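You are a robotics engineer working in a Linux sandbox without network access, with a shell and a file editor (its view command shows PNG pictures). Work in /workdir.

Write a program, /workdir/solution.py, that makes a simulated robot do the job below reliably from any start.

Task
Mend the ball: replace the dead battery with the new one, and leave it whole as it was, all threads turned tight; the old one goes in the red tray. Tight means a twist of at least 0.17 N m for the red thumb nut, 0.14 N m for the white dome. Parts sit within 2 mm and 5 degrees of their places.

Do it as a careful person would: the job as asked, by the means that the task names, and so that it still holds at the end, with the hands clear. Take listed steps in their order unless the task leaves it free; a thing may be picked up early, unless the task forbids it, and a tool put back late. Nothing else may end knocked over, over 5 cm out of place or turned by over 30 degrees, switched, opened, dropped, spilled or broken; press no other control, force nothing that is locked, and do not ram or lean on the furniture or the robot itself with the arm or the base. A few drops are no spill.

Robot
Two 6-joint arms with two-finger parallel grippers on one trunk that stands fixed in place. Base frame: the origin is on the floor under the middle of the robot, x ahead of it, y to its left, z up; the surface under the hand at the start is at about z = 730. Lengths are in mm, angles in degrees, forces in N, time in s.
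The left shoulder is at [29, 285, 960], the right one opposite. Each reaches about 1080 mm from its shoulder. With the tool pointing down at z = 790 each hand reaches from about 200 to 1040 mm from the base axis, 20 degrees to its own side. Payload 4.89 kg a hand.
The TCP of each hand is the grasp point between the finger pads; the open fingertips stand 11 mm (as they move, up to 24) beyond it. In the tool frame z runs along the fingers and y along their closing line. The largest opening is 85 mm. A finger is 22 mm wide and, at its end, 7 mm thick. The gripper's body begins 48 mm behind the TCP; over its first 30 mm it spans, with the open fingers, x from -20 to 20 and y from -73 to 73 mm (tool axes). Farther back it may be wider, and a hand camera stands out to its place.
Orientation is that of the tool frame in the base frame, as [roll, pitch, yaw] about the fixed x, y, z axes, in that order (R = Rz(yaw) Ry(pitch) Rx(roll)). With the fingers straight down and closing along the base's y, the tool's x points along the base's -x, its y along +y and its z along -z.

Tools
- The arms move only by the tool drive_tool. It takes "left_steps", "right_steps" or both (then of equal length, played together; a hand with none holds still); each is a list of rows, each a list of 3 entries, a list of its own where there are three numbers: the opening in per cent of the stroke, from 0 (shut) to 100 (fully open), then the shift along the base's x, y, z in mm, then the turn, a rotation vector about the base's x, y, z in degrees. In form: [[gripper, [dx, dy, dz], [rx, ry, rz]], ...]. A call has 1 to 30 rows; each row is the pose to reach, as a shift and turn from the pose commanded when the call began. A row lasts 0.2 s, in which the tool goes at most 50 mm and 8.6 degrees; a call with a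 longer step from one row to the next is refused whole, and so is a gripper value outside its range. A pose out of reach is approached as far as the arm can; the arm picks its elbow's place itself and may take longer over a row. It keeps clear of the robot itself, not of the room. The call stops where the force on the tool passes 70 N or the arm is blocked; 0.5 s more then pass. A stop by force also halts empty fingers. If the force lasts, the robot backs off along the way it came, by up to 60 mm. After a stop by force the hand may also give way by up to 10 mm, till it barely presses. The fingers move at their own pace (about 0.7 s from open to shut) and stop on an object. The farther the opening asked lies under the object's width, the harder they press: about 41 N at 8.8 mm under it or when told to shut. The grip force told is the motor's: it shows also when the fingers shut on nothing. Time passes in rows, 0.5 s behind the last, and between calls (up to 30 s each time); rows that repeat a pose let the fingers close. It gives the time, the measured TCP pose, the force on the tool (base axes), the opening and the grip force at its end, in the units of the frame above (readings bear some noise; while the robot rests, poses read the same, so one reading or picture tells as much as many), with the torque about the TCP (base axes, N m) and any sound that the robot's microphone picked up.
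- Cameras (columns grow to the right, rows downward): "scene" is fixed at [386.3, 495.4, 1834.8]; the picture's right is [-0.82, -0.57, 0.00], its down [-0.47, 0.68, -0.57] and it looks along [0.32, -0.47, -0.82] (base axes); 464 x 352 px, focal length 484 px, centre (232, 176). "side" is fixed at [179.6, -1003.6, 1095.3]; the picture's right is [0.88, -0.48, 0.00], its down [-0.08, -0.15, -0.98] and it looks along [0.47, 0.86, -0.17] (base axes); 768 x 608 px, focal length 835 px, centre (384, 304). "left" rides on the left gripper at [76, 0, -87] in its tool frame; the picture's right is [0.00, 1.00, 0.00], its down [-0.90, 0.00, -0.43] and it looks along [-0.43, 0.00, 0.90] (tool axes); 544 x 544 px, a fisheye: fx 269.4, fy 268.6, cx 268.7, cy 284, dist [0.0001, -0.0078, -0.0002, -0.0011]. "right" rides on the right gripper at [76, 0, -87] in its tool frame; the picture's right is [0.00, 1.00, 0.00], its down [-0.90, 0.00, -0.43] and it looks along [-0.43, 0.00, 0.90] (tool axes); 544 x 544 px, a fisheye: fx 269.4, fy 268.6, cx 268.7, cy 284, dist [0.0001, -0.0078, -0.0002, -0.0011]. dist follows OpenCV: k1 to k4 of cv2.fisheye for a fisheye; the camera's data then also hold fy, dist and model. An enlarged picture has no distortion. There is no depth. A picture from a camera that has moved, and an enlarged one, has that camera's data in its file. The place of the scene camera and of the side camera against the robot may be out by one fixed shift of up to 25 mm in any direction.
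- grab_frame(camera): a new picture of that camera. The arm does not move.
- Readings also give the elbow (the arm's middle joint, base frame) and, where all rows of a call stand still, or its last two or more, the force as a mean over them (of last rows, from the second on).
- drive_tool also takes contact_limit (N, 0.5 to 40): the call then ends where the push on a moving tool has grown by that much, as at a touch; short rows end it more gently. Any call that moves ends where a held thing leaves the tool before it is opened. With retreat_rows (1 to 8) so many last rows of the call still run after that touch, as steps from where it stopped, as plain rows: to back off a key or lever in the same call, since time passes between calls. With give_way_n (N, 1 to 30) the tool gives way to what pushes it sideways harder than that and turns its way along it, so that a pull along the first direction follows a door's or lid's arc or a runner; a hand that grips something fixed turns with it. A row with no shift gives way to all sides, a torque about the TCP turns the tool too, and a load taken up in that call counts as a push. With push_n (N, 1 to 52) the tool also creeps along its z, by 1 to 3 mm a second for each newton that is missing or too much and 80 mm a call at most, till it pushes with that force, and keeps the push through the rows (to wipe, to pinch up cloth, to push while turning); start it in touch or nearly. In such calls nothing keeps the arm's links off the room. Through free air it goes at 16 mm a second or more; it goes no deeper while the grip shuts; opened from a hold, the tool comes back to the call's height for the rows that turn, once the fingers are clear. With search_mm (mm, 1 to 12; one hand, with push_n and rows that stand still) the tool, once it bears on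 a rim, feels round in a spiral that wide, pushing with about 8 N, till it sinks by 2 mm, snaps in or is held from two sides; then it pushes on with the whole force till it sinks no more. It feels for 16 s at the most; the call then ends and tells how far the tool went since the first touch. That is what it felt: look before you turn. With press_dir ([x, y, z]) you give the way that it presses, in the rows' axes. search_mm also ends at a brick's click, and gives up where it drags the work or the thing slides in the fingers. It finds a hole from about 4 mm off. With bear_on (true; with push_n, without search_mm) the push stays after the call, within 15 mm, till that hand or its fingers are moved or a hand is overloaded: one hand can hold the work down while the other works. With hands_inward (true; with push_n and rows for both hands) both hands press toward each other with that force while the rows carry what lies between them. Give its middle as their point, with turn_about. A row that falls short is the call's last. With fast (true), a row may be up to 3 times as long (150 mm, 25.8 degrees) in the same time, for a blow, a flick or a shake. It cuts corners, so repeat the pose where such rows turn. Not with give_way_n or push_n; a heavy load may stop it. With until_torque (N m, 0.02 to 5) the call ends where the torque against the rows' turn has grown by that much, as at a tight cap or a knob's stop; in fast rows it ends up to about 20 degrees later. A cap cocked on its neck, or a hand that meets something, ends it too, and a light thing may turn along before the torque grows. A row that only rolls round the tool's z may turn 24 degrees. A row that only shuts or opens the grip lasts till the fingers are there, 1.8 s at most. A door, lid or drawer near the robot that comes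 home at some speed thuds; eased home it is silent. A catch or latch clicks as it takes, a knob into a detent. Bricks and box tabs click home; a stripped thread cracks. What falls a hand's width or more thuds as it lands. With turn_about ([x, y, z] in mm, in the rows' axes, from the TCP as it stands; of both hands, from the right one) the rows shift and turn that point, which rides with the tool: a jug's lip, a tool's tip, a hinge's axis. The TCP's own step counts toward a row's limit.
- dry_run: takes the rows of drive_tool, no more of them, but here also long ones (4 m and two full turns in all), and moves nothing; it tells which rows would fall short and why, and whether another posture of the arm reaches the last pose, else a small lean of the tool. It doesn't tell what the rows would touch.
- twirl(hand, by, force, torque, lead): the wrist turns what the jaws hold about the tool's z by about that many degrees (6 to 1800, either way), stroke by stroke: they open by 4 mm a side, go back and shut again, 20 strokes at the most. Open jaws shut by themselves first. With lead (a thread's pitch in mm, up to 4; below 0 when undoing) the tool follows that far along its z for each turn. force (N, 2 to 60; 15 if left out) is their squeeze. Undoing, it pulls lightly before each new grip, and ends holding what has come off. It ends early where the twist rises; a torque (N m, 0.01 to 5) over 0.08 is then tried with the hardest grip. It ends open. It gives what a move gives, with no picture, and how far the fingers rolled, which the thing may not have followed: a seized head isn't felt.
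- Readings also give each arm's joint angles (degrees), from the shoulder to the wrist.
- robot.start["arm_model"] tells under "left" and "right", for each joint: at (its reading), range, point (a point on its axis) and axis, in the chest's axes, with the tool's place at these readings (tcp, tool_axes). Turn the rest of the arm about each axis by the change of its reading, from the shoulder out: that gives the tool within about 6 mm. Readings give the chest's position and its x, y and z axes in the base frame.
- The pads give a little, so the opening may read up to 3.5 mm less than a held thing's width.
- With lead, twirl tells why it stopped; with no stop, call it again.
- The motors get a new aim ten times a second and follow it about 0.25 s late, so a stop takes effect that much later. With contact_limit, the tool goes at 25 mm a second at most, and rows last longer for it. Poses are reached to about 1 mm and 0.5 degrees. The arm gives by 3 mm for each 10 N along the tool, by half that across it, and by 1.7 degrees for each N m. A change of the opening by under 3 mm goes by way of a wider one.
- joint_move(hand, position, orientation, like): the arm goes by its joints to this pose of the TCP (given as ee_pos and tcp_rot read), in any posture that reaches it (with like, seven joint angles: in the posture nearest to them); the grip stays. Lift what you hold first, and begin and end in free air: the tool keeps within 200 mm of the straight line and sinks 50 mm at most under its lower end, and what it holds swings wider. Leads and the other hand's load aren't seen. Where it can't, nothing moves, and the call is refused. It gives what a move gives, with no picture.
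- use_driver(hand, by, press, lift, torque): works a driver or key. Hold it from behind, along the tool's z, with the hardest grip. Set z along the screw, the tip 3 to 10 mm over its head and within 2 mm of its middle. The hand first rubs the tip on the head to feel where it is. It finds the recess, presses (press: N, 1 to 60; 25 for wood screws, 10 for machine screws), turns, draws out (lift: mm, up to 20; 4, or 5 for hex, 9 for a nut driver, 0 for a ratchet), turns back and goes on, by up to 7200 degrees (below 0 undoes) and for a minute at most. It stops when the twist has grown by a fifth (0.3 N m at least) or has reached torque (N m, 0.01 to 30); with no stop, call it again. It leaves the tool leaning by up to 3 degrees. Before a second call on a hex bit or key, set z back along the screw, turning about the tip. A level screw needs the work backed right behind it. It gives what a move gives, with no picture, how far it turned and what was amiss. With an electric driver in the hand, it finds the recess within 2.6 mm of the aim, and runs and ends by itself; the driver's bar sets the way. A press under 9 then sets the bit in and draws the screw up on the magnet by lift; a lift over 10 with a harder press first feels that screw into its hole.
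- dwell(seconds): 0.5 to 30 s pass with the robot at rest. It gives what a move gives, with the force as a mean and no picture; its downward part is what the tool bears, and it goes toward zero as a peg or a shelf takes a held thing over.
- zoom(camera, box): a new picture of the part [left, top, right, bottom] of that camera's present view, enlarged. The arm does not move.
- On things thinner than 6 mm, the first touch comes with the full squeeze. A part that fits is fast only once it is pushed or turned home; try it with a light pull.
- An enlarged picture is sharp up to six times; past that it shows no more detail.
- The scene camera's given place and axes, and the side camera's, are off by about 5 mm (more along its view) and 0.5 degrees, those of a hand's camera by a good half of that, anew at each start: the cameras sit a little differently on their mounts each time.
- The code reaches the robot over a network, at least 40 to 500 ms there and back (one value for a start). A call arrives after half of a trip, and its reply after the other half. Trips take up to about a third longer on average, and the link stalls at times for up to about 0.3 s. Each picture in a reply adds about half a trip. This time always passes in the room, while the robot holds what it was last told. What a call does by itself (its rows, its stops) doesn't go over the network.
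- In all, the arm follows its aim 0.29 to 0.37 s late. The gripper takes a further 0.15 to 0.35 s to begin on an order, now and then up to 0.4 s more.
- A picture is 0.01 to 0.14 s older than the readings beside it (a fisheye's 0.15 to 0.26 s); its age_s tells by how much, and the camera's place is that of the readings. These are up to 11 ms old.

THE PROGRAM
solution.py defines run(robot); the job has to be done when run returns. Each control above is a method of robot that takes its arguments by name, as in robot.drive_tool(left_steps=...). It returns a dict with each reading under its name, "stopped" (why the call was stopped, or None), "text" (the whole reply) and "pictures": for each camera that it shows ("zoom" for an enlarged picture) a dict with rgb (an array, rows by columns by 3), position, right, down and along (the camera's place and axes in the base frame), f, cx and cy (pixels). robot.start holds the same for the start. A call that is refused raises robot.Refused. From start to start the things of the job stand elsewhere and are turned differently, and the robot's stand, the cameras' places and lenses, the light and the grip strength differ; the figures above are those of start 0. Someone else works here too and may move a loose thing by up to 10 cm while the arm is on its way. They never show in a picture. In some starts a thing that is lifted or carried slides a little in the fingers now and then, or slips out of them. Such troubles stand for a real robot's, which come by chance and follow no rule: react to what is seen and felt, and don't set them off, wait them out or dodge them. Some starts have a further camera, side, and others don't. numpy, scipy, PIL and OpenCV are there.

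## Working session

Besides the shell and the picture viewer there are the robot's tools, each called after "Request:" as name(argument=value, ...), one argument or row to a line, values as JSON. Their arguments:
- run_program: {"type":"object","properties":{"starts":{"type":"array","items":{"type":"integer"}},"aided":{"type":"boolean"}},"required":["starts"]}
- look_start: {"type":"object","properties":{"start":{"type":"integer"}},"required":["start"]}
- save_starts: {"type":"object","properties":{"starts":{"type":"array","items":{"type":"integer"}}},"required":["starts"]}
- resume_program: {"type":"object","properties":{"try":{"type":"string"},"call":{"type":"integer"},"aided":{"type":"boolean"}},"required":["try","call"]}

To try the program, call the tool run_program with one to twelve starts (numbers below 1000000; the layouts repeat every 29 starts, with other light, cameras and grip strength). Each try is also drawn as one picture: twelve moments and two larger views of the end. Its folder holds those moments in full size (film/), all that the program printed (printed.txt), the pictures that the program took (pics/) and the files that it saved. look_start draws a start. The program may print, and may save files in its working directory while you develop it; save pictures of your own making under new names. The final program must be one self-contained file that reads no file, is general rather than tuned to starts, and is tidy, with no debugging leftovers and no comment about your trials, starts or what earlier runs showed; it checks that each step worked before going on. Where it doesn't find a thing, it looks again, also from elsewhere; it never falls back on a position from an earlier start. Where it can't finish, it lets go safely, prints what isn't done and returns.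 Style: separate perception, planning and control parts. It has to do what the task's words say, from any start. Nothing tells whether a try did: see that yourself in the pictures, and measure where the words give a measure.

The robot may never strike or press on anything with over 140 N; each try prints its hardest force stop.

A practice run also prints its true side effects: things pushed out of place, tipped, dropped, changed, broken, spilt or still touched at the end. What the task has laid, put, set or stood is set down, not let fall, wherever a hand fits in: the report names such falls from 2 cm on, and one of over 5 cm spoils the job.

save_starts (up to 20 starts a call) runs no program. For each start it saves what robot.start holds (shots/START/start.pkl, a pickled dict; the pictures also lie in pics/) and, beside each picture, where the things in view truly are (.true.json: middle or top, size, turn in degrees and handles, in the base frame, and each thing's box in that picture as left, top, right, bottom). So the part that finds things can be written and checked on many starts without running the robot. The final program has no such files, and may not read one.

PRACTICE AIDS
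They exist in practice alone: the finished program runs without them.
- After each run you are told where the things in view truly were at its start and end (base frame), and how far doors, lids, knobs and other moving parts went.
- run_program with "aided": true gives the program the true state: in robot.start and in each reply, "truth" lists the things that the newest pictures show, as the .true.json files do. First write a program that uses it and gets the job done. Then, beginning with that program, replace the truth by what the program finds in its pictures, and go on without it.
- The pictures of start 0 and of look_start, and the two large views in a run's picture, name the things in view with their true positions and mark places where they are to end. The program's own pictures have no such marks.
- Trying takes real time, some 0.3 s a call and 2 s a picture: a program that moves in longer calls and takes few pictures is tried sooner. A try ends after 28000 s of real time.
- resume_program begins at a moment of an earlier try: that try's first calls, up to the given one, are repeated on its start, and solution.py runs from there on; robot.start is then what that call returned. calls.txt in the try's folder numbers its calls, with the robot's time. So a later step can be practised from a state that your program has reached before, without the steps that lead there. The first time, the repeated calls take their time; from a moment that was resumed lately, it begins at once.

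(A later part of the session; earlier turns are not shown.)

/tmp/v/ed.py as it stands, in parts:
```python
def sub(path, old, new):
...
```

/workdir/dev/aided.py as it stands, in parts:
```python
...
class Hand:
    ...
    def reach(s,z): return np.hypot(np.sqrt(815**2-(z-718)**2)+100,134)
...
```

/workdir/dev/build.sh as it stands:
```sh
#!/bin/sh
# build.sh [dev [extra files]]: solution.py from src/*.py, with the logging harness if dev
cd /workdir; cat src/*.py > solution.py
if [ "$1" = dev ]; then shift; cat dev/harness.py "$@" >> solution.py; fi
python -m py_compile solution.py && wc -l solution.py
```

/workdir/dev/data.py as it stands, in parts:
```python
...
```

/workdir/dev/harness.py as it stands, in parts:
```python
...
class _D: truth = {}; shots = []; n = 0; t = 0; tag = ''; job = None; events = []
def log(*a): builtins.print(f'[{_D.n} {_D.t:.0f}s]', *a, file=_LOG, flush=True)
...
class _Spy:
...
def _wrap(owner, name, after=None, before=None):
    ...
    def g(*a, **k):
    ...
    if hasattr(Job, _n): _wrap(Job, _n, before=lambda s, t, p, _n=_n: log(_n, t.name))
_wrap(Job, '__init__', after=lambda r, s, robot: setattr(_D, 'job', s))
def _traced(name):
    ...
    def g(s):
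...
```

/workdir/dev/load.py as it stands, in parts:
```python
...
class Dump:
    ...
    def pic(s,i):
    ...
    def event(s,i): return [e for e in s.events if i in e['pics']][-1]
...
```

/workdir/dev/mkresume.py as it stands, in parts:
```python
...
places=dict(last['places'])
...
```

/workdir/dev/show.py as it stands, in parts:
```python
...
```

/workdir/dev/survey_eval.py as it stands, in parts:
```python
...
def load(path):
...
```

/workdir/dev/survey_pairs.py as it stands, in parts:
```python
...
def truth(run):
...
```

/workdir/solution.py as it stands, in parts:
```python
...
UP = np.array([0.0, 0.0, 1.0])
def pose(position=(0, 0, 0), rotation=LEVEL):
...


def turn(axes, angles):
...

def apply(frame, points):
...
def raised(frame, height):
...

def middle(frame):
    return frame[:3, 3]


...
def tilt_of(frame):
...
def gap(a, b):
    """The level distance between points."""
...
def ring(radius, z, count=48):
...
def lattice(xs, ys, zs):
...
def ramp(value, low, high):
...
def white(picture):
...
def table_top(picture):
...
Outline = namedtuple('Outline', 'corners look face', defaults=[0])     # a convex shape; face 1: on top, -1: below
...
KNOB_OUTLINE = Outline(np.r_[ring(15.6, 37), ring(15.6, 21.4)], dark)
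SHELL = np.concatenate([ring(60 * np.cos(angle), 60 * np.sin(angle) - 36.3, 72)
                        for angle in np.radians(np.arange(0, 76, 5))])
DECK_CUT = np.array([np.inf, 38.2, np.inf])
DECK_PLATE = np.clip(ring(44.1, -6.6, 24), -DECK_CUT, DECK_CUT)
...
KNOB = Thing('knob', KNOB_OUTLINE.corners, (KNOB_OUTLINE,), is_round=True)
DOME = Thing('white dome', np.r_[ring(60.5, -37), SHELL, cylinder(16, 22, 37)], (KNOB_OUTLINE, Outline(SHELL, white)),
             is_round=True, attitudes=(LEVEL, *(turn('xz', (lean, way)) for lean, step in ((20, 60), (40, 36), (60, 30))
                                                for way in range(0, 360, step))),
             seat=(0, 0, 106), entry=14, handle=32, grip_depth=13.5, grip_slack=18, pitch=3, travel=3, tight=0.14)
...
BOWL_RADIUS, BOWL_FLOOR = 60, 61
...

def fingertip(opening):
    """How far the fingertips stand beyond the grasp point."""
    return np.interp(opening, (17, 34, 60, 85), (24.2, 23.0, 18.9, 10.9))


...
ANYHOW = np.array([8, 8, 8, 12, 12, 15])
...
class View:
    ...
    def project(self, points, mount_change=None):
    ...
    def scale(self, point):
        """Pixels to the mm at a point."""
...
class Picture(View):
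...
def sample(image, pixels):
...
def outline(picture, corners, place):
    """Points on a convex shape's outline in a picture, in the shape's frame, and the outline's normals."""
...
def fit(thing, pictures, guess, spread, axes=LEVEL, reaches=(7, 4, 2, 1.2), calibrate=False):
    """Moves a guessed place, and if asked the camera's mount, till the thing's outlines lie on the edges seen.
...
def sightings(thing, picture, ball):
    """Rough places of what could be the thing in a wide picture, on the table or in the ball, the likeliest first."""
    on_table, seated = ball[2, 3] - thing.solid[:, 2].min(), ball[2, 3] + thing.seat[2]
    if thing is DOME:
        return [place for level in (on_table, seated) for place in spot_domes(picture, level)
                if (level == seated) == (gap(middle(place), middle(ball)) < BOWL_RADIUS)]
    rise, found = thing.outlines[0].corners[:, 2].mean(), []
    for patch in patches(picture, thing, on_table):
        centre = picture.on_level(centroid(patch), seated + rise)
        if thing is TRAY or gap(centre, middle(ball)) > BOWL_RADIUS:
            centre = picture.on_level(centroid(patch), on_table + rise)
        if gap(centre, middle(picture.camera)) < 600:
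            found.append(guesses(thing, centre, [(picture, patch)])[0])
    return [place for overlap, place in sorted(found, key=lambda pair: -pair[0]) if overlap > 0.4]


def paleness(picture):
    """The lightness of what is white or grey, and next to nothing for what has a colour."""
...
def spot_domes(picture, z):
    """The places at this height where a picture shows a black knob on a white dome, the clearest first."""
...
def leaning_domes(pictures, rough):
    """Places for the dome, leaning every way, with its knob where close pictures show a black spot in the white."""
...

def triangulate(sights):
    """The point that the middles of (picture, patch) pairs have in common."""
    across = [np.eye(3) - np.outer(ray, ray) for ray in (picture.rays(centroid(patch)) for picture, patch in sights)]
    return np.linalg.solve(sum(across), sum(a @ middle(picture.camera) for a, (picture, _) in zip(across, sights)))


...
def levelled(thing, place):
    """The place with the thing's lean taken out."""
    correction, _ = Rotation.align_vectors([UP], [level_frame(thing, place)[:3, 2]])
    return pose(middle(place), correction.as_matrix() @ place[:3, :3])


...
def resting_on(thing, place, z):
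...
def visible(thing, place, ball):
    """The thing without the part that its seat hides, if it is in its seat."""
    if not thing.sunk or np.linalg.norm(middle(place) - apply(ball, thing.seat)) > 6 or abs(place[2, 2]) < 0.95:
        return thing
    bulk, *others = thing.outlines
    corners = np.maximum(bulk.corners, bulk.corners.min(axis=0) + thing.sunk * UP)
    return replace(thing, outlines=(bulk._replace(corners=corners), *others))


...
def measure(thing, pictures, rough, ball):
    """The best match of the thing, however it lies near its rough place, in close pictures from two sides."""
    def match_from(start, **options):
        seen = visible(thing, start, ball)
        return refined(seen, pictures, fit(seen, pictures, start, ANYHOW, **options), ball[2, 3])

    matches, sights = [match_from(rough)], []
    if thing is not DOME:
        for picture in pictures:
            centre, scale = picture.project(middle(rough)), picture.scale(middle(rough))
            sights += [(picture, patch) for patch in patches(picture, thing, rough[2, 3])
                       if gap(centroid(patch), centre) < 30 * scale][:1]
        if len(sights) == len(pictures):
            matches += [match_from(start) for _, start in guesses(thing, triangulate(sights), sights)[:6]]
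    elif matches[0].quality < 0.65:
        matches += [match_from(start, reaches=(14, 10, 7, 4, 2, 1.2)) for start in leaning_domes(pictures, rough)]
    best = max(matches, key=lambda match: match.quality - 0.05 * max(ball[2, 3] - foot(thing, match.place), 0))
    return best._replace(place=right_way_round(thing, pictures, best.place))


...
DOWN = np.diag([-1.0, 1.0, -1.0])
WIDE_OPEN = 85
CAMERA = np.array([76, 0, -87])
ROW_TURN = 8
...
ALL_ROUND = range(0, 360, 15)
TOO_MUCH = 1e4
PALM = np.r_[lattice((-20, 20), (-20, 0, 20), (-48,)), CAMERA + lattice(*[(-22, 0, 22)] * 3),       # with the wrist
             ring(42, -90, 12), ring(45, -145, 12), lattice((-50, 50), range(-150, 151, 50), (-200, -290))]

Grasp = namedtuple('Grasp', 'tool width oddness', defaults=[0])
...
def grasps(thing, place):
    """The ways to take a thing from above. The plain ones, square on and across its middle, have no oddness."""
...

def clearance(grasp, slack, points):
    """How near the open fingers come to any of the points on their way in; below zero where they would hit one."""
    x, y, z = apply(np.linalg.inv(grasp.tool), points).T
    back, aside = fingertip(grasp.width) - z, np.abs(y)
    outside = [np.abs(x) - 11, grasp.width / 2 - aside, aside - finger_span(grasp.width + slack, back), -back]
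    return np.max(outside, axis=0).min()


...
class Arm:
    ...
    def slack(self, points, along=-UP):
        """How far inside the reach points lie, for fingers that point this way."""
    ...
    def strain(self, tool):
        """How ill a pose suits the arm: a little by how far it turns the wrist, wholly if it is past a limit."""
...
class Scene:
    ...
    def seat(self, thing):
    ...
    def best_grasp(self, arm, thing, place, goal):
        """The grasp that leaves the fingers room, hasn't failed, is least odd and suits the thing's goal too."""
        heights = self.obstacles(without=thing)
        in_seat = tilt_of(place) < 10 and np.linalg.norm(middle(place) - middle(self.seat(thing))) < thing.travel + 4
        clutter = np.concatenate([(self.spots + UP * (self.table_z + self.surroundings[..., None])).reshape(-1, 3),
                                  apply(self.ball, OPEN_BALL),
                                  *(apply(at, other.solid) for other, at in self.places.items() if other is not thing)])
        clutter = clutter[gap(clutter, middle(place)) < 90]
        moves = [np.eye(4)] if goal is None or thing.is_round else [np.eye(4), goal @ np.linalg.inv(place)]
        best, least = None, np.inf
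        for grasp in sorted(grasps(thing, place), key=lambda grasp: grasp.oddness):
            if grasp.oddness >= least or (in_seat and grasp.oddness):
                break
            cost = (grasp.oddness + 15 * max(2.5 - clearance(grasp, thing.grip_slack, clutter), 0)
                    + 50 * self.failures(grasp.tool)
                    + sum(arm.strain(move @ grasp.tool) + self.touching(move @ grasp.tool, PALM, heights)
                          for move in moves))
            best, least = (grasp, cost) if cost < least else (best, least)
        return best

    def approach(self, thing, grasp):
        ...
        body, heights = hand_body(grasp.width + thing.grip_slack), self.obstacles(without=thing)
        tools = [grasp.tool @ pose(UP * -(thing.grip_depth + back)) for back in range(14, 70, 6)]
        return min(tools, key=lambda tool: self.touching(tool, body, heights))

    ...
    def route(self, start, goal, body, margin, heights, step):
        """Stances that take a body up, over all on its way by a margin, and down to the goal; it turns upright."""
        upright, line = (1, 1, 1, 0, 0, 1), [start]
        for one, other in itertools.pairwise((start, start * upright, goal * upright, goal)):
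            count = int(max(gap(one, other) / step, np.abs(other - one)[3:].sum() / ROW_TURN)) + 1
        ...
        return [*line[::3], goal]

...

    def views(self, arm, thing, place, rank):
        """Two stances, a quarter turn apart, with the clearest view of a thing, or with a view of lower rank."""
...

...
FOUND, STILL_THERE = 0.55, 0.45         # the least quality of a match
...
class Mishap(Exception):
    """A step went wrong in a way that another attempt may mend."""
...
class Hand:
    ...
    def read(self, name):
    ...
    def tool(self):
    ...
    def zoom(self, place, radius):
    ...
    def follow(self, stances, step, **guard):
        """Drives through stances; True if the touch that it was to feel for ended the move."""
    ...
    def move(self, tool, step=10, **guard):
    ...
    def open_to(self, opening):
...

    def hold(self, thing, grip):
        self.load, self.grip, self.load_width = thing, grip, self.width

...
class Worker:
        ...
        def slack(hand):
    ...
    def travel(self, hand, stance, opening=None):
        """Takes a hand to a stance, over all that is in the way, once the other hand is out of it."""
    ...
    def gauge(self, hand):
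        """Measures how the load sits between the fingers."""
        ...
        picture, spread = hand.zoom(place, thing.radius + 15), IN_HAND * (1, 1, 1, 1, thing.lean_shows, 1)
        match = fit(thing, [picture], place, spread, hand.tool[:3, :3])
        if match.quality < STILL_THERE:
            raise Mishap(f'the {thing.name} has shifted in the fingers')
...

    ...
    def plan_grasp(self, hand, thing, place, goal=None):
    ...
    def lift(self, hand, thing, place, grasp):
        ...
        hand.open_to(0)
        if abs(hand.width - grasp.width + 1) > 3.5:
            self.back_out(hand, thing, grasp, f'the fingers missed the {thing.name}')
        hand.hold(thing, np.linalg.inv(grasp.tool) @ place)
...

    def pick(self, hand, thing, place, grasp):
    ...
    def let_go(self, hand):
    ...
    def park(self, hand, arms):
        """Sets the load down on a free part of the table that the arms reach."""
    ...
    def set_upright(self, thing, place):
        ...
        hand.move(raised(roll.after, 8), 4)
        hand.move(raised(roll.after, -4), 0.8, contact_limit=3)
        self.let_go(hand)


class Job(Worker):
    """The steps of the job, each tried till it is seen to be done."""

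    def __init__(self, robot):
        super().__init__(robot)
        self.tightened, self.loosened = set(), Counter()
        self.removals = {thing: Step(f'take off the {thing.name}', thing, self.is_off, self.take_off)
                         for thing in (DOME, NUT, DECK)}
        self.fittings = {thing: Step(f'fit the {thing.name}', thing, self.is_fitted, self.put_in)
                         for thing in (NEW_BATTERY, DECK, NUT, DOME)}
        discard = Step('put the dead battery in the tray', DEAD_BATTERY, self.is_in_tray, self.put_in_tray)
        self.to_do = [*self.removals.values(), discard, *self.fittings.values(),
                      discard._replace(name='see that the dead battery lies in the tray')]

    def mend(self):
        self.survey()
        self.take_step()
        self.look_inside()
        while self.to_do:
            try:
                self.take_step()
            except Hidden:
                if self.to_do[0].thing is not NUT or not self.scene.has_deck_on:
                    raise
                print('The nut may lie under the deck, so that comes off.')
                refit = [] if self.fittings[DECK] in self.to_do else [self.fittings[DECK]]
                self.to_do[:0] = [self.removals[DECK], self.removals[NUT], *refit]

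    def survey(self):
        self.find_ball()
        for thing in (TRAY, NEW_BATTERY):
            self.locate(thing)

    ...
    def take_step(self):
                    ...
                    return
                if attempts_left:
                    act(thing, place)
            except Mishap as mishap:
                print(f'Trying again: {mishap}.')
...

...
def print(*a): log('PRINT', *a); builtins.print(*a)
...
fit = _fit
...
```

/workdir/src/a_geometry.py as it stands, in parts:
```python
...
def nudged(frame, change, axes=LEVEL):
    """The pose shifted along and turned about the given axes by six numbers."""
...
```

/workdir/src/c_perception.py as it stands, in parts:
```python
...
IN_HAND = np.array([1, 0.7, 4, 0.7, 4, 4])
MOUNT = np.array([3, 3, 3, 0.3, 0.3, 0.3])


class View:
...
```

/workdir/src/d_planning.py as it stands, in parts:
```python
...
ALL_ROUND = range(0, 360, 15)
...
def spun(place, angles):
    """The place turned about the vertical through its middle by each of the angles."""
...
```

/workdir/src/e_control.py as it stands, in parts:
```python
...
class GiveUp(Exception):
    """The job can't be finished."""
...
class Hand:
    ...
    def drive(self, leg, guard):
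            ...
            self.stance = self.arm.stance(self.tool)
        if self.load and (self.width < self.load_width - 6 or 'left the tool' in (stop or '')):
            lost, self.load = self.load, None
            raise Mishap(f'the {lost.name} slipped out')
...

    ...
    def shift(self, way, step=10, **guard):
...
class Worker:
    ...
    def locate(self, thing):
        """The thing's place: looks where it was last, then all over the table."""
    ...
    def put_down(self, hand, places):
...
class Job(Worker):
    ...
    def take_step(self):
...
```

```bash
cd /workdir; cat dev/ed.py; python3 - <<'E'
exec(open('/workdir/dev/ed.py').read())
sub(A,'''def middle(frame):''','''def drawn_back(tool, distance):
    return tool @ pose(UP * -distance)


def middle(frame):''')

sub(B,'''DECK_CUT = ''','''SHELL_OUTLINE = Outline(SHELL, white)
ON_ITS_BACK = (turn('x', 180), *(turn('xz', (129, way)) for way in range(0, 360, 20)))     # the dome, on its knob
DECK_CUT = ''')
sub(B,'''(KNOB_OUTLINE, Outline(SHELL, white)),''','''(KNOB_OUTLINE, SHELL_OUTLINE),''')
sub(B,'''def fingertip(opening):''','''def is_overturned(thing, place):
    """Whether it is the dome, lying so that its knob is out of reach."""
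    return thing is DOME and tilt_of(place) > 75


def fingertip(opening):''')

sub(C,'''        return [place for level in (on_table, seated) for place in spot_domes(picture, level)
                if (level == seated) == (gap(middle(place), middle(ball)) < BOWL_RADIUS)]
''','''        return spot_overturned_dome(picture, ball[2, 3]) + [
            place for level in (on_table, seated) for place in spot_domes(picture, level)
            if (level == seated) == (gap(middle(place), middle(ball)) < BOWL_RADIUS)]
''')
sub(C,'''def triangulate(sights):''','''def overturned_domes(pictures, spots, table_z):
    """(contrast, place) for the dome on its back, turned every way, where it fits best by each spot; the best first."""
    shifts, found = lattice(*[range(-30, 31, 6)] * 2, (0,)), []
    images = [cv2.GaussianBlur(white(picture), (0, 0), 1.5) for picture in pictures]
    for spot, attitude in itertools.product(spots, ON_ITS_BACK):
        place, contrast = resting_on(DOME, pose(spot, attitude), table_z), 0
        for picture, image in zip(pictures, images):
            points, normals = outline(picture, SHELL, place)
            pixels, aside = picture.project(apply(place, points) + shifts[:, None]), 5 * picture.scale(spot) * normals
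            contrast += ramp(sample(image, pixels - aside) - sample(image, pixels + aside), 0.1, 0.4).mean(axis=1)
        found.append((contrast.max() / len(pictures), pose(shifts[np.argmax(contrast)]) @ place))
    return sorted(found, key=lambda pair: -pair[0])


def spot_overturned_dome(picture, table_z):
    """The place, if there is one, where a wide picture shows the dome on its back on the table."""
    spots = lattice(range(450, 1050, 35), range(-600, 600, 35), (table_z + 48,))
    pale = sample(paleness(picture), picture.project(spots)) > 45
    alone = sample(table_top(picture), picture.project(spots[:, None] + ring(85, 0))).mean(axis=1) > 0.35
    clearest = overturned_domes([picture], spots[pale & alone], table_z)[:1]
    return [place for contrast, place in clearest if contrast > 0.75]


def triangulate(sights):''')
sub(C,'''    """The place with the thing's lean taken out."""
''','''    """The place with the thing's lean taken out; the dome on its back rests aslant."""
    if is_overturned(thing, place):
        return place
''')
sub(C,'''    """The thing without the part that its seat hides, if it is in its seat."""
''','''    """The thing without what is hidden: the knob under an overturned dome, or the part that is sunk in a seat."""
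    if is_overturned(thing, place):
        return replace(thing, outlines=(SHELL_OUTLINE,))
''')
sub(C,'''    elif matches[0].quality < 0.65:
        matches += [match_from(start, reaches=(14, 10, 7, 4, 2, 1.2)) for start in leaning_domes(pictures, rough)]
''','''    elif matches[0].quality < 0.65 or is_overturned(thing, rough):
        starts = leaning_domes(pictures, rough)
        starts += [start for _, start in overturned_domes(pictures, [middle(rough)], ball[2, 3])[:3]]
        matches += [match_from(start, reaches=(14, 10, 7, 4, 2, 1.2)) for start in starts]
''')

sub(D,'''TOO_MUCH = 1e4
''','''TOO_MUCH = 1e4
RIM_WIDTH = 7           # of the dome's curved wall between flat pads
''')
sub(D,'''def clearance(grasp, slack, points):''','''def rim_grasps(place):
    """The ways to take the overturned dome: slantwise astride its wall, with the camera on the knob's side."""
    for way, side in itertools.product(range(0, 360, 10), (1, -1)):
        wall = place @ pose(-37 * UP, turn('xz', (7, way))) @ pose((0, 56, 0), turn('zy', (90 - 90 * side, -50 * side)))
        yield Grasp(drawn_back(wall, fingertip(RIM_WIDTH) - 10), RIM_WIDTH, 181 - tilt_of(wall))


def receiving_grasp(arm, place):
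    """The plain grasp on the knob of a dome that is held out, with the camera on top."""
    plain = (grasp for grasp in grasps(DOME, place) if not grasp.oddness)
    return min(plain, key=lambda grasp: arm.strain(grasp.tool) - apply(grasp.tool, CAMERA)[2])


def clearance(grasp, slack, points):''')
sub(D,'''        best, least = None, np.inf
        for grasp in sorted(grasps(thing, place), key=lambda grasp: grasp.oddness):
''','''        ways = rim_grasps(place) if is_overturned(thing, place) else grasps(thing, place)
        best, least = None, np.inf
        for grasp in sorted(ways, key=lambda grasp: grasp.oddness):
''')
sub(D,'''[grasp.tool @ pose(UP * -(thing.grip_depth + back)) for''','''[drawn_back(grasp.tool, thing.grip_depth + back) for''')
sub(D,'''    def views(self, arm''','''    def offering(self, arm):
        """The stance in which a hand holds a thing out to the other, in free air between the ball and the robot."""
        return np.array([self.ball[0, 3] - 100, 40 * arm.sense, self.table_z + 210, 0, 75, 90 * arm.sense])

    def views(self, arm''')
sub(D,'''        upright, line = (1, 1, 1, 0, 0, 1), [start]
        for one, other in itertools.pairwise((start, start * upright, goal * upright, goal)):''','''        line = [start]
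        for one, other in itertools.pairwise((start, start * NO_LEAN, goal * NO_LEAN, goal)):''')
sub(D,'''WIDE_OPEN = 85
''','''NO_LEAN = (1, 1, 1, 0, 0, 1)
WIDE_OPEN = 85
''')

sub(E,'''        match = fit(thing, [picture], place, spread, hand.tool[:3, :3])
''','''        match = fit(visible(thing, place, self.scene.ball), [picture], place, spread, hand.tool[:3, :3])
''')
sub(E,'''        hand.move(raised(roll.after, -4), 0.8, contact_limit=3)
        self.let_go(hand)
''','''        hand.move(raised(roll.after, -4), 0.8, contact_limit=3)
        self.let_go(hand)

    def turn_over(self, place):
        """Rights the overturned dome: one hand holds it out by the rim, and the other takes it by the knob."""
        giver, taker = sorted(self.hands, key=lambda hand: -hand.arm.slack(middle(place)))
        self.pick(giver, DOME, place, self.plan_grasp(giver, DOME, place))
        self.gauge(giver)
        try:
            self.travel(giver, self.scene.offering(giver.arm))
            self.take_over(taker, giver)
        finally:
            holder, other = (taker, giver) if taker.load else (giver, taker)
            other.open_to(other.width + DOME.grip_slack)
            other.move(drawn_back(other.tool, 70), 6)
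            other.follow([other.arm.rest], 20)
            self.travel(holder, holder.stance * NO_LEAN)
        self.park(taker, [taker.arm])

    def take_over(self, taker, giver):
        """Grips the knob of the dome that the other hand holds out."""
        place, taker.opening = giver.load_place, DOME.handle + DOME.grip_slack
        taker.move(drawn_back(receiving_grasp(taker.arm, place).tool, 60), 20)
        match = fit(DOME, [hand.zoom(place, DOME.radius + 20) for hand in self.hands], place, ANYHOW)
        if match.quality < STILL_THERE:
            raise Mishap("the white dome isn't where it is held out")
        grasp = receiving_grasp(taker.arm, match.place)
        taker.move(drawn_back(grasp.tool, 28), 6)
        if taker.move(grasp.tool, 3, contact_limit=4):
            raise Mishap('the fingers met something on their way round the knob')
        taker.open_to(0)
        if not taker.has_width(grasp.width):
            raise Mishap('the fingers missed the knob')
        taker.hold(DOME, np.linalg.inv(grasp.tool) @ match.place)
        giver.load = None
''')
sub(E,'''        if abs(hand.width - grasp.width + 1) > 3.5:
''','''        if not hand.has_width(grasp.width):
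''')
sub(E,'''    def hold(self, thing, grip):''','''    def has_width(self, width):
        """Whether the fingers have shut on something that wide; the pads give a little."""
        return abs(self.width - width + 1) <= 3.5

    def hold(self, thing, grip):''')
sub(E,'''                if attempts_left:
                    act(thing, place)
''','''                if attempts_left and is_overturned(thing, place):
                    self.turn_over(place)
                elif attempts_left:
                    act(thing, place)
''')
E
dev/build.sh; awk 'length>120' solution.py
cat > dev/bowl_eval.py <<'E'
exec(open('/workdir/dev/load.py').read())
import time
def way(place): return np.degrees(np.arctan2(place[1,2],place[0,2]))
for run in sys.argv[1:]:
    D=Dump(run); print(run); t=D.shots[-1]['truth']['white dome']
    for i,s in enumerate(D.shots):
        if s['tag']!='glance' or i<26 or s['load']: continue
        t0=time.time(); F=spot_overturned_dome(D.pic(i),s['ball'][2,3])
        print(i,[((middle(f)-t['centre']).round(),round(way(f))) for f in F],'%.1fs'%(time.time()-t0))
    for e in D.events:
        if e['kind']=='measure' and e['thing']=='white dome' and e['pics'][0]>26:
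            t0=time.time(); m=measure(DOME,[D.pic(i) for i in e['pics']],e['guess'],D.shots[-1]['ball'])
            print('measure',e['pics'],'q %.2f'%m.quality,middle(m.place)-t['centre'],'way %.1f tilt %.1f'%(way(m.place),tilt_of(m.place)),'%.1fs'%(time.time()-t0))
E
for s in 141 142 143 144 146; do OMP_NUM_THREADS=1 python3 dev/bowl_eval.py 044_start$s > /tmp/v/b$s.txt 2>&1 & done; wait; cat /tmp/v/b14?.txt
```

```text
def sub(path, old, new):
    s=open(path).read()
    assert s.count(old)==1, (path, s.count(old), old)
    open(path,'w').write(s.replace(old,new))
def between(path, first, after, new):
    s=open(path).read(); assert s.count(first)==1,(s.count(first),first); a=s.index(first); b=s.index(after,a) if after else len(s)
    open(path,'w').write(s[:a]+new+s[b:])
A,B,C,D,E=[f'/workdir/src/{n}.py' for n in ('a_geometry','b_things','c_perception','d_planning','e_control')]
1668 solution.py
044_start141
28 [(array([-2., -7.,  1.]), 130)] 7.7s
29 [] 9.5s
30 [] 15.5s
31 [] 15.9s
32 [] 11.0s
33 [] 6.2s
34 [] 7.5s
35 [(array([ 3., -2.,  1.]), 130)] 7.9s
36 [] 13.8s
41 [(array([-2., -2.,  1.]), 130)] 4.4s
measure [37, 38] q 0.88 [-0.03 -0.46  0.67] way 127.9 tilt 129.1 18.6s
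measure [39, 40] q 0.82 [ 0.39 -0.45  0.17] way 127.7 tilt 129.3 18.1s
044_start142
27 [(array([ 5., -1.,  1.]), 90)] 11.0s
28 [(array([ 4., -1.,  1.]), 90)] 9.9s
29 [(array([-1., -2.,  1.]), 90)] 16.8s
30 [(array([ 5., -1.,  1.]), 90)] 11.6s
31 [] 9.8s
32 [(array([ 4., -2.,  1.]), 90)] 7.0s
33 [(array([ 4., -1.,  1.]), 90)] 8.9s
34 [(array([ 28., -26.,   1.]), 10)] 19.1s
35 [] 6.7s
40 [(array([-1., -2.,  1.]), 90)] 7.2s
measure [36, 37] q 1.00 [ 0.2  -0.79 -0.03] way 95.1 tilt 129.1 19.1s
measure [38, 39] q 0.96 [ 0.17 -0.84  0.22] way 95.1 tilt 128.8 18.7s
044_start143
27 [(array([-1., -1.,  1.]), 110)] 12.7s
28 [(array([-1., -1.,  1.]), 110)] 11.9s
29 [(array([-1., -1.,  1.]), 110)] 14.3s
30 [(array([-1., -1.,  1.]), 110)] 13.6s
31 [] 7.7s
32 [(array([-1., -1.,  1.]), 110)] 11.1s
33 [(array([-1., -1.,  1.]), 110)] 9.9s
34 [] 14.6s
35 [(array([-7., -1.,  1.]), 110)] 7.3s
40 [(array([-1., -2.,  1.]), 110)] 6.5s
measure [36, 37] q 0.96 [-0.08 -0.86  0.11] way 106.5 tilt 128.8 18.2s
measure [38, 39] q 0.95 [ 0.03 -0.62 -0.23] way 106.3 tilt 128.7 18.6s
044_start144
27 [(array([2., 1., 1.]), -90)] 7.0s
28 [(array([1., 1., 1.]), -90)] 11.3s
29 [(array([2., 1., 1.]), -90)] 13.4s
30 [(array([1., 1., 1.]), -90)] 13.3s
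31 [(array([-4.,  1.,  1.]), -110)] 11.7s
32 [(array([1., 1., 1.]), -110)] 9.0s
33 [(array([7., 0., 1.]), -90)] 10.1s
34 [(array([2., 1., 1.]), -90)] 13.2s
35 [] 13.3s
40 [(array([1., 0., 1.]), -90)] 5.2s
measure [36, 37] q 0.95 [ 0.47  1.05 -0.14] way -100.1 tilt 129.4 20.1s
measure [38, 39] q 1.00 [ 0.43  0.97 -0.06] way -100.2 tilt 129.5 17.9s
044_start146
27 [(array([ 0., -1.,  1.]), 130)] 9.4s
28 [(array([-1.,  4.,  1.]), 130)] 31.9s
29 [(array([ 0., -1.,  1.]), 130)] 21.8s
30 [(array([-1., -1.,  1.]), 130)] 11.3s
31 [(array([-1., -1.,  1.]), 130)] 7.3s
32 [(array([ 0., -7.,  1.]), 130)] 9.9s
33 [(array([-1.,  4.,  1.]), 130)] 10.1s
34 [(array([-1., -1.,  1.]), 130)] 10.7s
35 [] 6.9s
40 [(array([ 0., -1.,  1.]), 130)] 5.2s
measure [36, 37] q 0.93 [ 0.32 -0.63 -0.05] way 130.0 tilt 128.9 17.0s
measure [38, 39] q 0.88 [ 0.43 -0.63 -0.28] way 130.0 tilt 129.0 10.5s
```

```bash
cd /workdir; python3 - <<'E'
exec(open('/workdir/dev/ed.py').read())
sub(C,'''            points, normals = outline(picture, SHELL, place)
            pixels, aside''','''            points, normals = (along[::3] for along in outline(picture, SHELL, place))
            pixels, aside''')
sub(C,'''lattice(range(450, 1050, 35), range(-600, 600, 35), (table_z + 48,))''','''lattice(range(450, 1050, 40), range(-600, 600, 40), (table_z + 48,))''')
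s=open('/workdir/dev/harness.py').read()
if 'turn_over' not in s:
    s=s.replace("_wrap(Job, '__init__'","""_wrap(Worker, 'turn_over', before=lambda s, p: log('turn_over'), after=lambda r, s, p: log('  turned over'))
_wrap(Worker, 'take_over', before=lambda s, t, g: log('  offered', g.side, g.width, g.stance, 'F', g.read('ft_force')) or 'gauge takeover', after=lambda r, s, t, g: log('  taken', t.width, t.stance, 'F', t.read('ft_force'), t.reading[g.side + '_ft_force']))
_wrap(Job, '__init__'""")
    open('/workdir/dev/harness.py','w').write(s)
E
cat > dev/x_step.py <<'E'
def experiment(job):
    job.scene.places.pop(DOME, None)
    job.take_step()
    raise GiveUp('step done')
E
python3 - <<'E'
import pickle
for s in (141,142,143,144,146):
    d=pickle.load(open(f'/workdir/runs/044_start{s}/dump.pkl','rb')); print(s,[(i,x['call'],x['tag']) for i,x in enumerate(d['shots']) if 26<=i<=28])
E
python3 dev/mkresume.py 044_start142 73 9 dev/x_step.py
```

```text
141 [(26, 59, 'confirm white dome'), (27, 66, 'glance'), (28, 72, 'glance')]
142 [(26, 65, 'glance'), (27, 73, 'glance'), (28, 76, 'glance')]
143 [(26, 64, 'glance'), (27, 72, 'glance'), (28, 75, 'glance')]
144 [(26, 64, 'glance'), (27, 73, 'glance'), (28, 76, 'glance')]
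146 [(26, 63, 'glance'), (27, 71, 'glance'), (28, 74, 'glance')]
1802 solution.py
resume 044_start142 call 73 last picture at call 73 glance load None ['red tray', 'new battery']
```

Request:
resume_program(
  try="044_start142",
  call=73,
  aided=true,
)

```text
start 142: the program ran to its end; ended at 317 s after 45 calls; force stops 0; side effects: none; picture: runs/045_start142/film.png
truly, at the start (base frame, mm): new battery middle [712.0, 145.0, 744.0], turned -130.0 degrees; white dome middle [821.0, -10.0, 836.0], turned -90.0 degrees; ball scrap top [821.0, -190.0, 734.0], turned -90.0 degrees; blue plug middle [651.0, 369.0, 736.0], turned 90.0 degrees; yellow plug middle [696.0, 359.0, 736.0], turned 90.0 degrees; grey plug middle [741.0, 374.0, 736.0], turned -90.0 degrees; green plug middle [786.0, 363.0, 736.0], turned 90.0 degrees; blue blade fuse middle [610.0, -418.0, 749.0], turned 0.0 degrees; grey terminal plug middle [663.0, -418.0, 748.0], turned -90.0 degrees; plug-in relay middle [718.0, -418.0, 752.0], turned 0.0 degrees; green terminal plug middle [609.0, -472.0, 748.0], turned -90.0 degrees; round buzzer middle [664.0, -472.0, 749.0], turned -90.0 degrees; kitting plate middle [691.0, -445.0, 738.0], turned -90.0 degrees; red blade fuse middle [718.0, -472.0, 749.0], turned 0.0 degrees; radio controller middle [773.0, -445.0, 747.0], turned -90.0 degrees; red tray middle [821.0, -190.0, 744.0], turned -90.0 degrees
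truly, at the end (base frame, mm): new battery middle [712.0, 145.0, 744.0], turned -130.0 degrees; electronics deck middle [821.0, -10.0, 828.0], turned -88.0 degrees; red thumb nut middle [821.0, -10.0, 842.0], turned -88.0 degrees; white dome middle [889.0, 212.0, 767.0], turned -89.0 degrees; dead battery middle [793.0, -10.0, 805.0], turned -88.0 degrees; ball scrap top [821.0, -190.0, 734.0], turned -90.0 degrees; blue blade fuse middle [610.0, -418.0, 749.0], turned 0.0 degrees; green terminal plug middle [609.0, -472.0, 748.0], turned -90.0 degrees; grey terminal plug middle [663.0, -418.0, 748.0], turned -90.0 degrees; round buzzer middle [664.0, -472.0, 749.0], turned -90.0 degrees; blue plug middle [651.0, 369.0, 736.0], turned 90.0 degrees; plug-in relay middle [718.0, -418.0, 752.0], turned 0.0 degrees; kitting plate middle [691.0, -445.0, 738.0], turned -90.0 degrees; yellow plug middle [696.0, 359.0, 736.0], turned 90.0 degrees; red blade fuse middle [718.0, -472.0, 749.0], turned 0.0 degrees; grey plug middle [741.0, 374.0, 736.0], turned -90.0 degrees
Stopped: step done.
Not done: take off the red thumb nut, take off the deck, put the dead battery in the tray, fit the new battery, fit the deck, fit the red thumb nut, fit the white dome, see that the dead battery lies in the tray.
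```

```bash
cd /workdir; cut -c1-260 runs/045_start142/log.txt
```

```text
[73 198s] ball [821.   -9.6 729.8] right resumed
[80 213s]     measure white dome [1, 2] q 0.99 rough off [4.9 0.6 1.1] [ 673.1 -114.6  765.8] err [ 0.1 -0.6 -0.2] yaw 0.0 tilt 129.2/129
[80 213s] turn_over
[80 213s]   grasp odd 3 width 7 [ 731.  -131.3  801.1   -2.4    0.8  -77.8] in ball frame [-147.8 -105.    36. ]
[86 236s]   weight 0.4
[88 239s]   weight 0.2
[88 239s]   picked right 5.6 [ 731.9 -131.1  815.1   -2.3    0.7  -77.8]
[89 239s]     gauge white dome [3] q 0.73 shift [-1.1  1.6  3.1] [ 673.7 -112.8  783.1] err [ 0.7 -0.8  2.1] yaw 0.0 tilt 131.4/132 
[91 248s]   offered right 5.6 [720.8 -40.1 939.7  -0.   75.  -90. ] F [0.2, -0.3, -0.8]
[94 252s]     gauge takeover [4, 5] q 0.67 shift [-0.4  1.2 -0.4] [667.5   1.9 958.7] err [-0.5 -0.1 -0.3] yaw 0.0 tilt 58.1/58 
[97 260s]   taken 32.0 [673.1  41.2 983.4  -5.1  57.9  76. ] F [0.1, 0.4, -0.1] [0.0, 0.1, -0.2]
[106 287s]     gauge white dome [7] q 0.94 shift [ 0.2  0.1 -0.5] [890.4 212.3 781.5] err [ 0.4  0.3 -0.5] yaw 0.0 tilt 0.3/0 
[108 292s]   lowered -0.6 [890.3 212.5 766.2] err [ 0.3 -0.5 -0.8] yaw 0.0 tilt 0.2/0 F [0.6, 0.2, 0.3] stance [889.8 211.9 813.4  -0.1   0.    1.5]
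[109 294s]   turned over
[114 304s]     measure white dome [8, 9] q 0.96 rough off [ 0.9  0.6 -0.2] [889.5 211.9 766.5] err [ 0.5 -0.1 -0.5] yaw 0.0 tilt 0.0/0
[114 304s] PRINT Stopped: step done.
[118 317s] PRINT Not done: take off the red thumb nut, take off the deck, put the dead battery in the tray, fit the new battery, fit the deck, fit the red thumb nut, fit the white dome, see that the dead battery lies in the tray.
[118 317s] cpu 12 pictures 10
```

View /workdir/runs/045_start142/film.png

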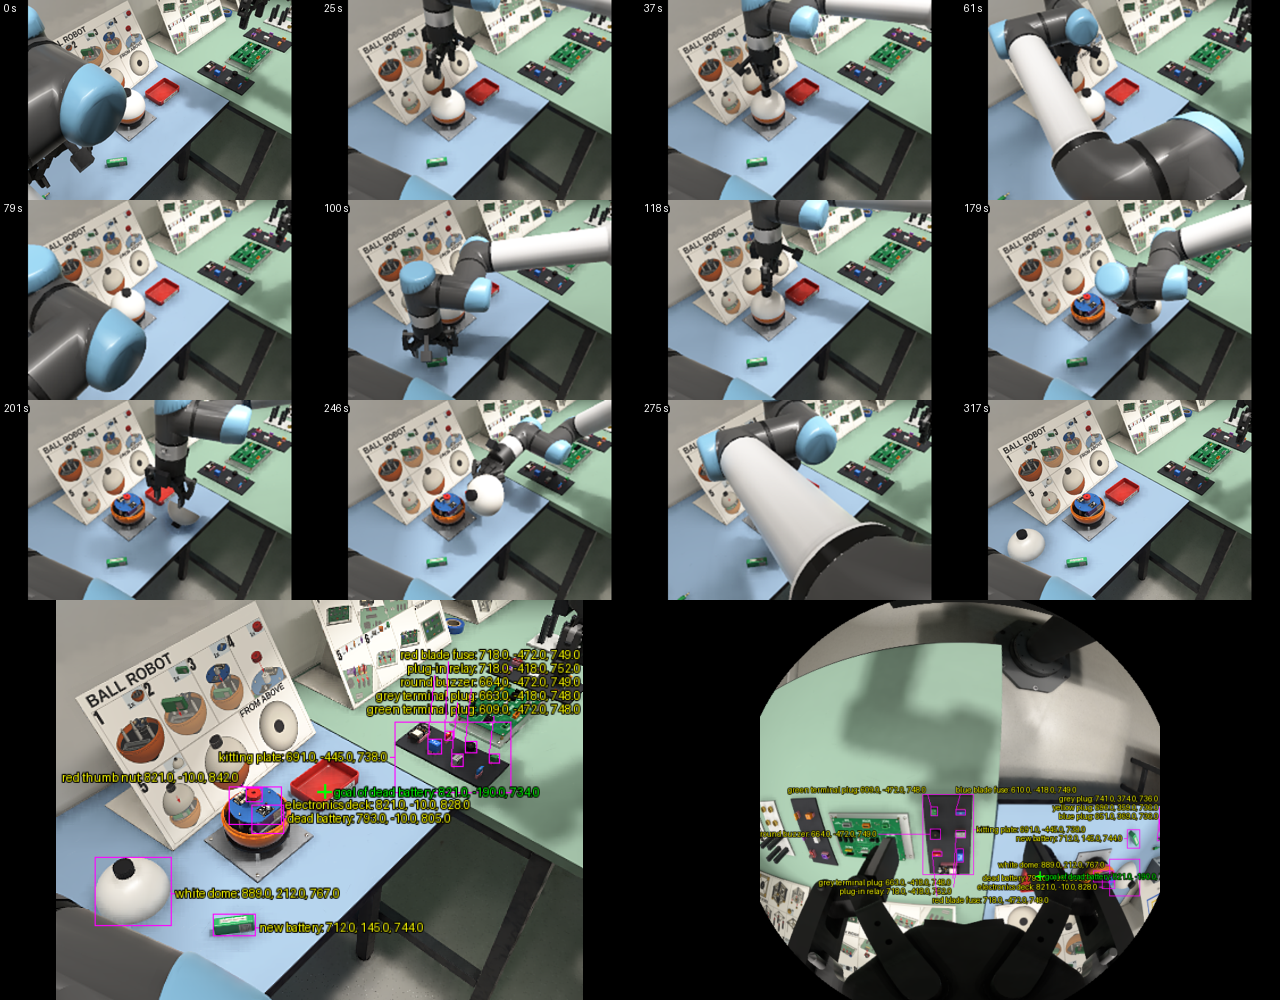

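```bash
cd /workdir
cat > dev/x_180.py <<'E'
def experiment(job):
    job.scene.places.pop(DOME, None)
    place = job.locate(DOME); hand = max(job.hands, key=lambda h: h.arm.slack(middle(place)))
    job.pick(hand, DOME, place, job.plan_grasp(hand, DOME, place)); job.gauge(hand)
    goal = resting_on(DOME, pose(middle(place), turn('x', 180)), job.scene.table_z)
    job.put_down(hand, spun(goal, ALL_ROUND))
    hand.move(drawn_back(hand.tool, 70), 4); hand.shift(100 * UP)
    log('NOW', _D.truth['white dome'])
    job.scene.places.pop(DOME, None)
    job.take_step()
    raise GiveUp('step done')
E
python3 dev/mkresume.py 044_start144 73 9 dev/x_180.py
```

```text
1809 solution.py
resume 044_start144 call 73 last picture at call 73 glance load None ['red tray', 'new battery']
```

Request:
resume_program(
  try="044_start144",
  call=73,
  aided=true,
)

```text
start 144: the program ran to its end; ended at 282 s after 28 calls; force stops 0; side effects: none; picture: runs/046_start144/film.png
truly, at the start (base frame, mm): new battery middle [868.0, 274.0, 744.0], turned -151.0 degrees; white dome middle [821.0, 90.0, 836.0], turned -90.0 degrees; ball scrap top [821.0, -90.0, 734.0], turned -90.0 degrees; blue blade fuse middle [610.0, -318.0, 749.0], turned 0.0 degrees; grey terminal plug middle [662.0, -318.0, 748.0], turned -90.0 degrees; green terminal plug middle [608.0, -372.0, 748.0], turned -90.0 degrees; plug-in relay middle [718.0, -318.0, 752.0], turned 0.0 degrees; round buzzer middle [664.0, -372.0, 749.0], turned -90.0 degrees; kitting plate middle [691.0, -345.0, 738.0], turned -90.0 degrees; red blade fuse middle [718.0, -372.0, 749.0], turned 0.0 degrees; radio controller middle [773.0, -345.0, 747.0], turned -90.0 degrees; red tray middle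 [821.0, -90.0, 744.0], turned -90.0 degrees; blue plug middle [651.0, 469.0, 736.0], turned 90.0 degrees; yellow plug middle [696.0, 459.0, 736.0], turned 90.0 degrees
truly, at the end (base frame, mm): new battery middle [868.0, 274.0, 744.0], turned -151.0 degrees; electronics deck middle [821.0, 90.0, 828.0], turned -89.0 degrees; red thumb nut middle [821.0, 90.0, 842.0], turned -88.0 degrees; white dome middle [805.0, 362.0, 767.0], turned 85.0 degrees; dead battery middle [793.0, 89.0, 805.0], turned -88.0 degrees; ball scrap top [821.0, -90.0, 734.0], turned -90.0 degrees; green terminal plug middle [608.0, -372.0, 748.0], turned -90.0 degrees; blue blade fuse middle [610.0, -318.0, 749.0], turned 0.0 degrees; round buzzer middle [664.0, -372.0, 749.0], turned -90.0 degrees; blue plug middle [651.0, 469.0, 736.0], turned 90.0 degrees; grey terminal plug middle [662.0, -318.0, 748.0], turned -90.0 degrees; yellow plug middle [696.0, 459.0, 736.0], turned 90.0 degrees; red blade fuse middle [718.0, -372.0, 749.0], turned 0.0 degrees; kitting plate middle [691.0, -345.0, 738.0], turned -90.0 degrees; plug-in relay middle [718.0, -318.0, 752.0], turned 0.0 degrees; grey plug middle [741.0, 474.0, 736.0], turned -90.0 degrees
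Stopped: the white dome has shifted in the fingers.
Not done: take off the white dome, take off the red thumb nut, take off the deck, put the dead battery in the tray, fit the new battery, fit the deck, fit the red thumb nut, fit the white dome, see that the dead battery lies in the tray.
```

```bash
cd /workdir; cut -c1-260 runs/046_start144/log.txt
```

```text
[73 203s] ball [821.   90.2 729.7] left resumed
[79 215s]     measure white dome [1, 2] q 0.97 rough off [2.8 0.8 0.9] [699.2 217.2 765.9] err [ 0.2  1.2 -0.1] yaw 0.0 tilt 129.4/129
[79 215s]   grasp odd 3 width 7 [758.1 228.6 801.6   2.    0.6  72.6] in ball frame [-121.8  127.    36.2]
[83 236s]   MOVED white dome [699.0, 216.0, 766.0] 160.0 -> [697.0, 216.0, 767.0] 163.0 133
[85 239s]   weight 0.5
[87 243s]   weight 0.7
[87 243s]   picked left 5.4 [758.3 228.6 815.5   2.    0.5  72.7]
[88 243s]     gauge white dome [3] q 0.62 shift [-0.8 -0.6  1.3] [698.5 216.4 781.3] err [0.5 0.4 0.3] yaw 0.0 tilt 133.4/133 
[91 251s]     gauge white dome [4] q 0.23 shift [-0.3  0.   0.7] [698.6 217.4 782.6] err [-0.4 -0.6  1.6] yaw 0.0 tilt 178.1/179 
[91 251s] PRINT Stopped: the white dome has shifted in the fingers.
[96 268s]   MOVED white dome [802.0, 361.0, 768.0] 86.0 -> [805.0, 362.0, 767.0] 85.0 180
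[101 282s] PRINT Not done: take off the white dome, take off the red thumb nut, take off the deck, put the dead battery in the tray, fit the new battery, fit the deck, fit the red thumb nut, fit the white dome, see that the dead battery lies in the tray.
[101 282s] cpu 12 pictures 6
```

```bash
cd /workdir; python3 dev/show.py 046_start144 3 4 045_start142 3 4 5 7
```

```text
3 gauge white dome w 5.4 [758.1 228.5 815.7] [ 2.1  0.4 72.8]
4 gauge white dome w 5.4 [682.4 162.  821.2] [ 10.3 -45.4 -17.9]
3 gauge white dome w 5.6 [ 732.5 -131.2  815.4] [ -2.2   0.7 -77.9]
4 gauge takeover w 5.6 [720.2 -40.6 939.1] [ -0.1  75.  -90.1]
5 gauge takeover w 50.5 [ 679.2   89.7 1016.4] [-9.  56.8 71.3]
7 gauge white dome w 32.0 [890.4 212.1 828.7] [0.1 0.2 1.3]
```

View /tmp/v/o.png

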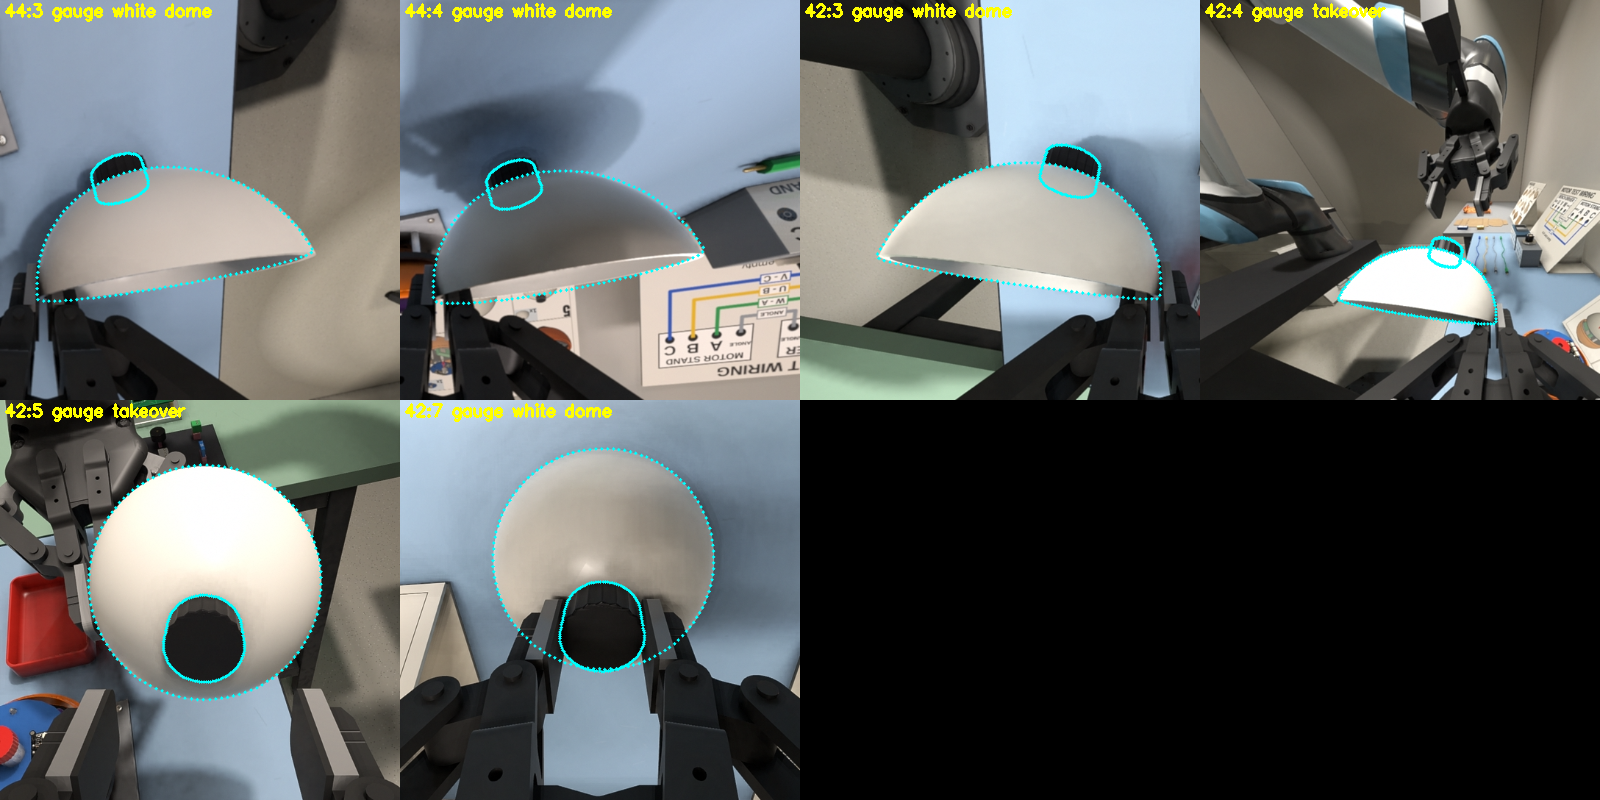

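```bash
cd /workdir; python3 - <<'E'
exec(open('/workdir/dev/ed.py').read())
sub(E,'''fit(visible(thing, place, self.scene.ball), [picture], place, spread, hand.tool[:3, :3])''','''fit(thing, [picture], place, spread, hand.tool[:3, :3])''')
sub(E,'''        self.gauge(giver)
''','')
sub(E,'''        match = fit(DOME, [hand.zoom(place, DOME.radius + 20) for hand in self.hands], place, ANYHOW)
''','''        match = fit(DOME, [taker.zoom(place, DOME.radius + 25)], place, ANYHOW, reaches=(14, 10, 7, 4, 2, 1.2))
''')
sub(E,'''        if self.load and (self.width < self.load_width - 6 or 'left the tool' in (stop or '')):
''','''        narrowed = self.width < max(self.load_width - 6, self.load_width / 2)
        if self.load and (narrowed or 'left the tool' in (stop or '')):
''')
# one name for the wide search
sub(C,'''MOUNT = np.array([3, 3, 3, 0.3, 0.3, 0.3])
''','''MOUNT = np.array([3, 3, 3, 0.3, 0.3, 0.3])
FAR_REACHES = (14, 10, 7, 4, 2, 1.2)                    # how far to look for edges, round by round, from a poor guess
''')
sub(C,'reaches=(14, 10, 7, 4, 2, 1.2)','reaches=FAR_REACHES')
sub(E,'reaches=(14, 10, 7, 4, 2, 1.2)','reaches=FAR_REACHES')
E
python3 - <<'E'
exec(open('/workdir/dev/load.py').read())
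D=Dump('045_start142'); e=D.event(5); p=D.pic(5); rng=np.random.default_rng(0)
for k in range(8):
    g=nudged(e['place'],np.r_[rng.normal(0,4,3),rng.normal(0,4,3)]); m=fit(DOME,[p],g,ANYHOW,reaches=FAR_REACHES)
    print((middle(g)-middle(e['place'])).round(),'q %.2f'%m.quality,'knob err',apply(m.place,(0,0,30))-apply(e['place'],(0,0,30)),'%.1f'%(tilt_of(m.place)-tilt_of(e['place'])))
E
tail -4 runs/046_start144/calls.txt; python3 dev/mkresume.py 044_start144 73 9 dev/x_step.py
```

```text
[ 1. -1.  3.] q 0.91 knob err [0.12 0.07 0.02] 0.0
[ 5.  4. -3.] q 0.91 knob err [0.12 0.06 0.01] -0.0
[-9. -1. -5.] q 0.91 knob err [0.12 0.05 0.  ] 0.0
[ 2.  4. -1.] q 0.91 knob err [0.12 0.07 0.03] -0.0
[ 4.  0. -3.] q 0.91 knob err [0.12 0.06 0.01] 0.0
[-4. -1. -1.] q 0.91 knob err [0.12 0.07 0.03] 0.0
[-3. -1.  3.] q 0.91 knob err [0.11 0.07 0.03] 0.0
[5. 3. 1.] q 0.90 knob err [0.11 0.07 0.03] 0.0
98 277.6 s drive_tool
99 278.8 s drive_tool
100 280.2 s drive_tool
101 282.4 s drive_tool
1803 solution.py
resume 044_start144 call 73 last picture at call 73 glance load None ['red tray', 'new battery']
```

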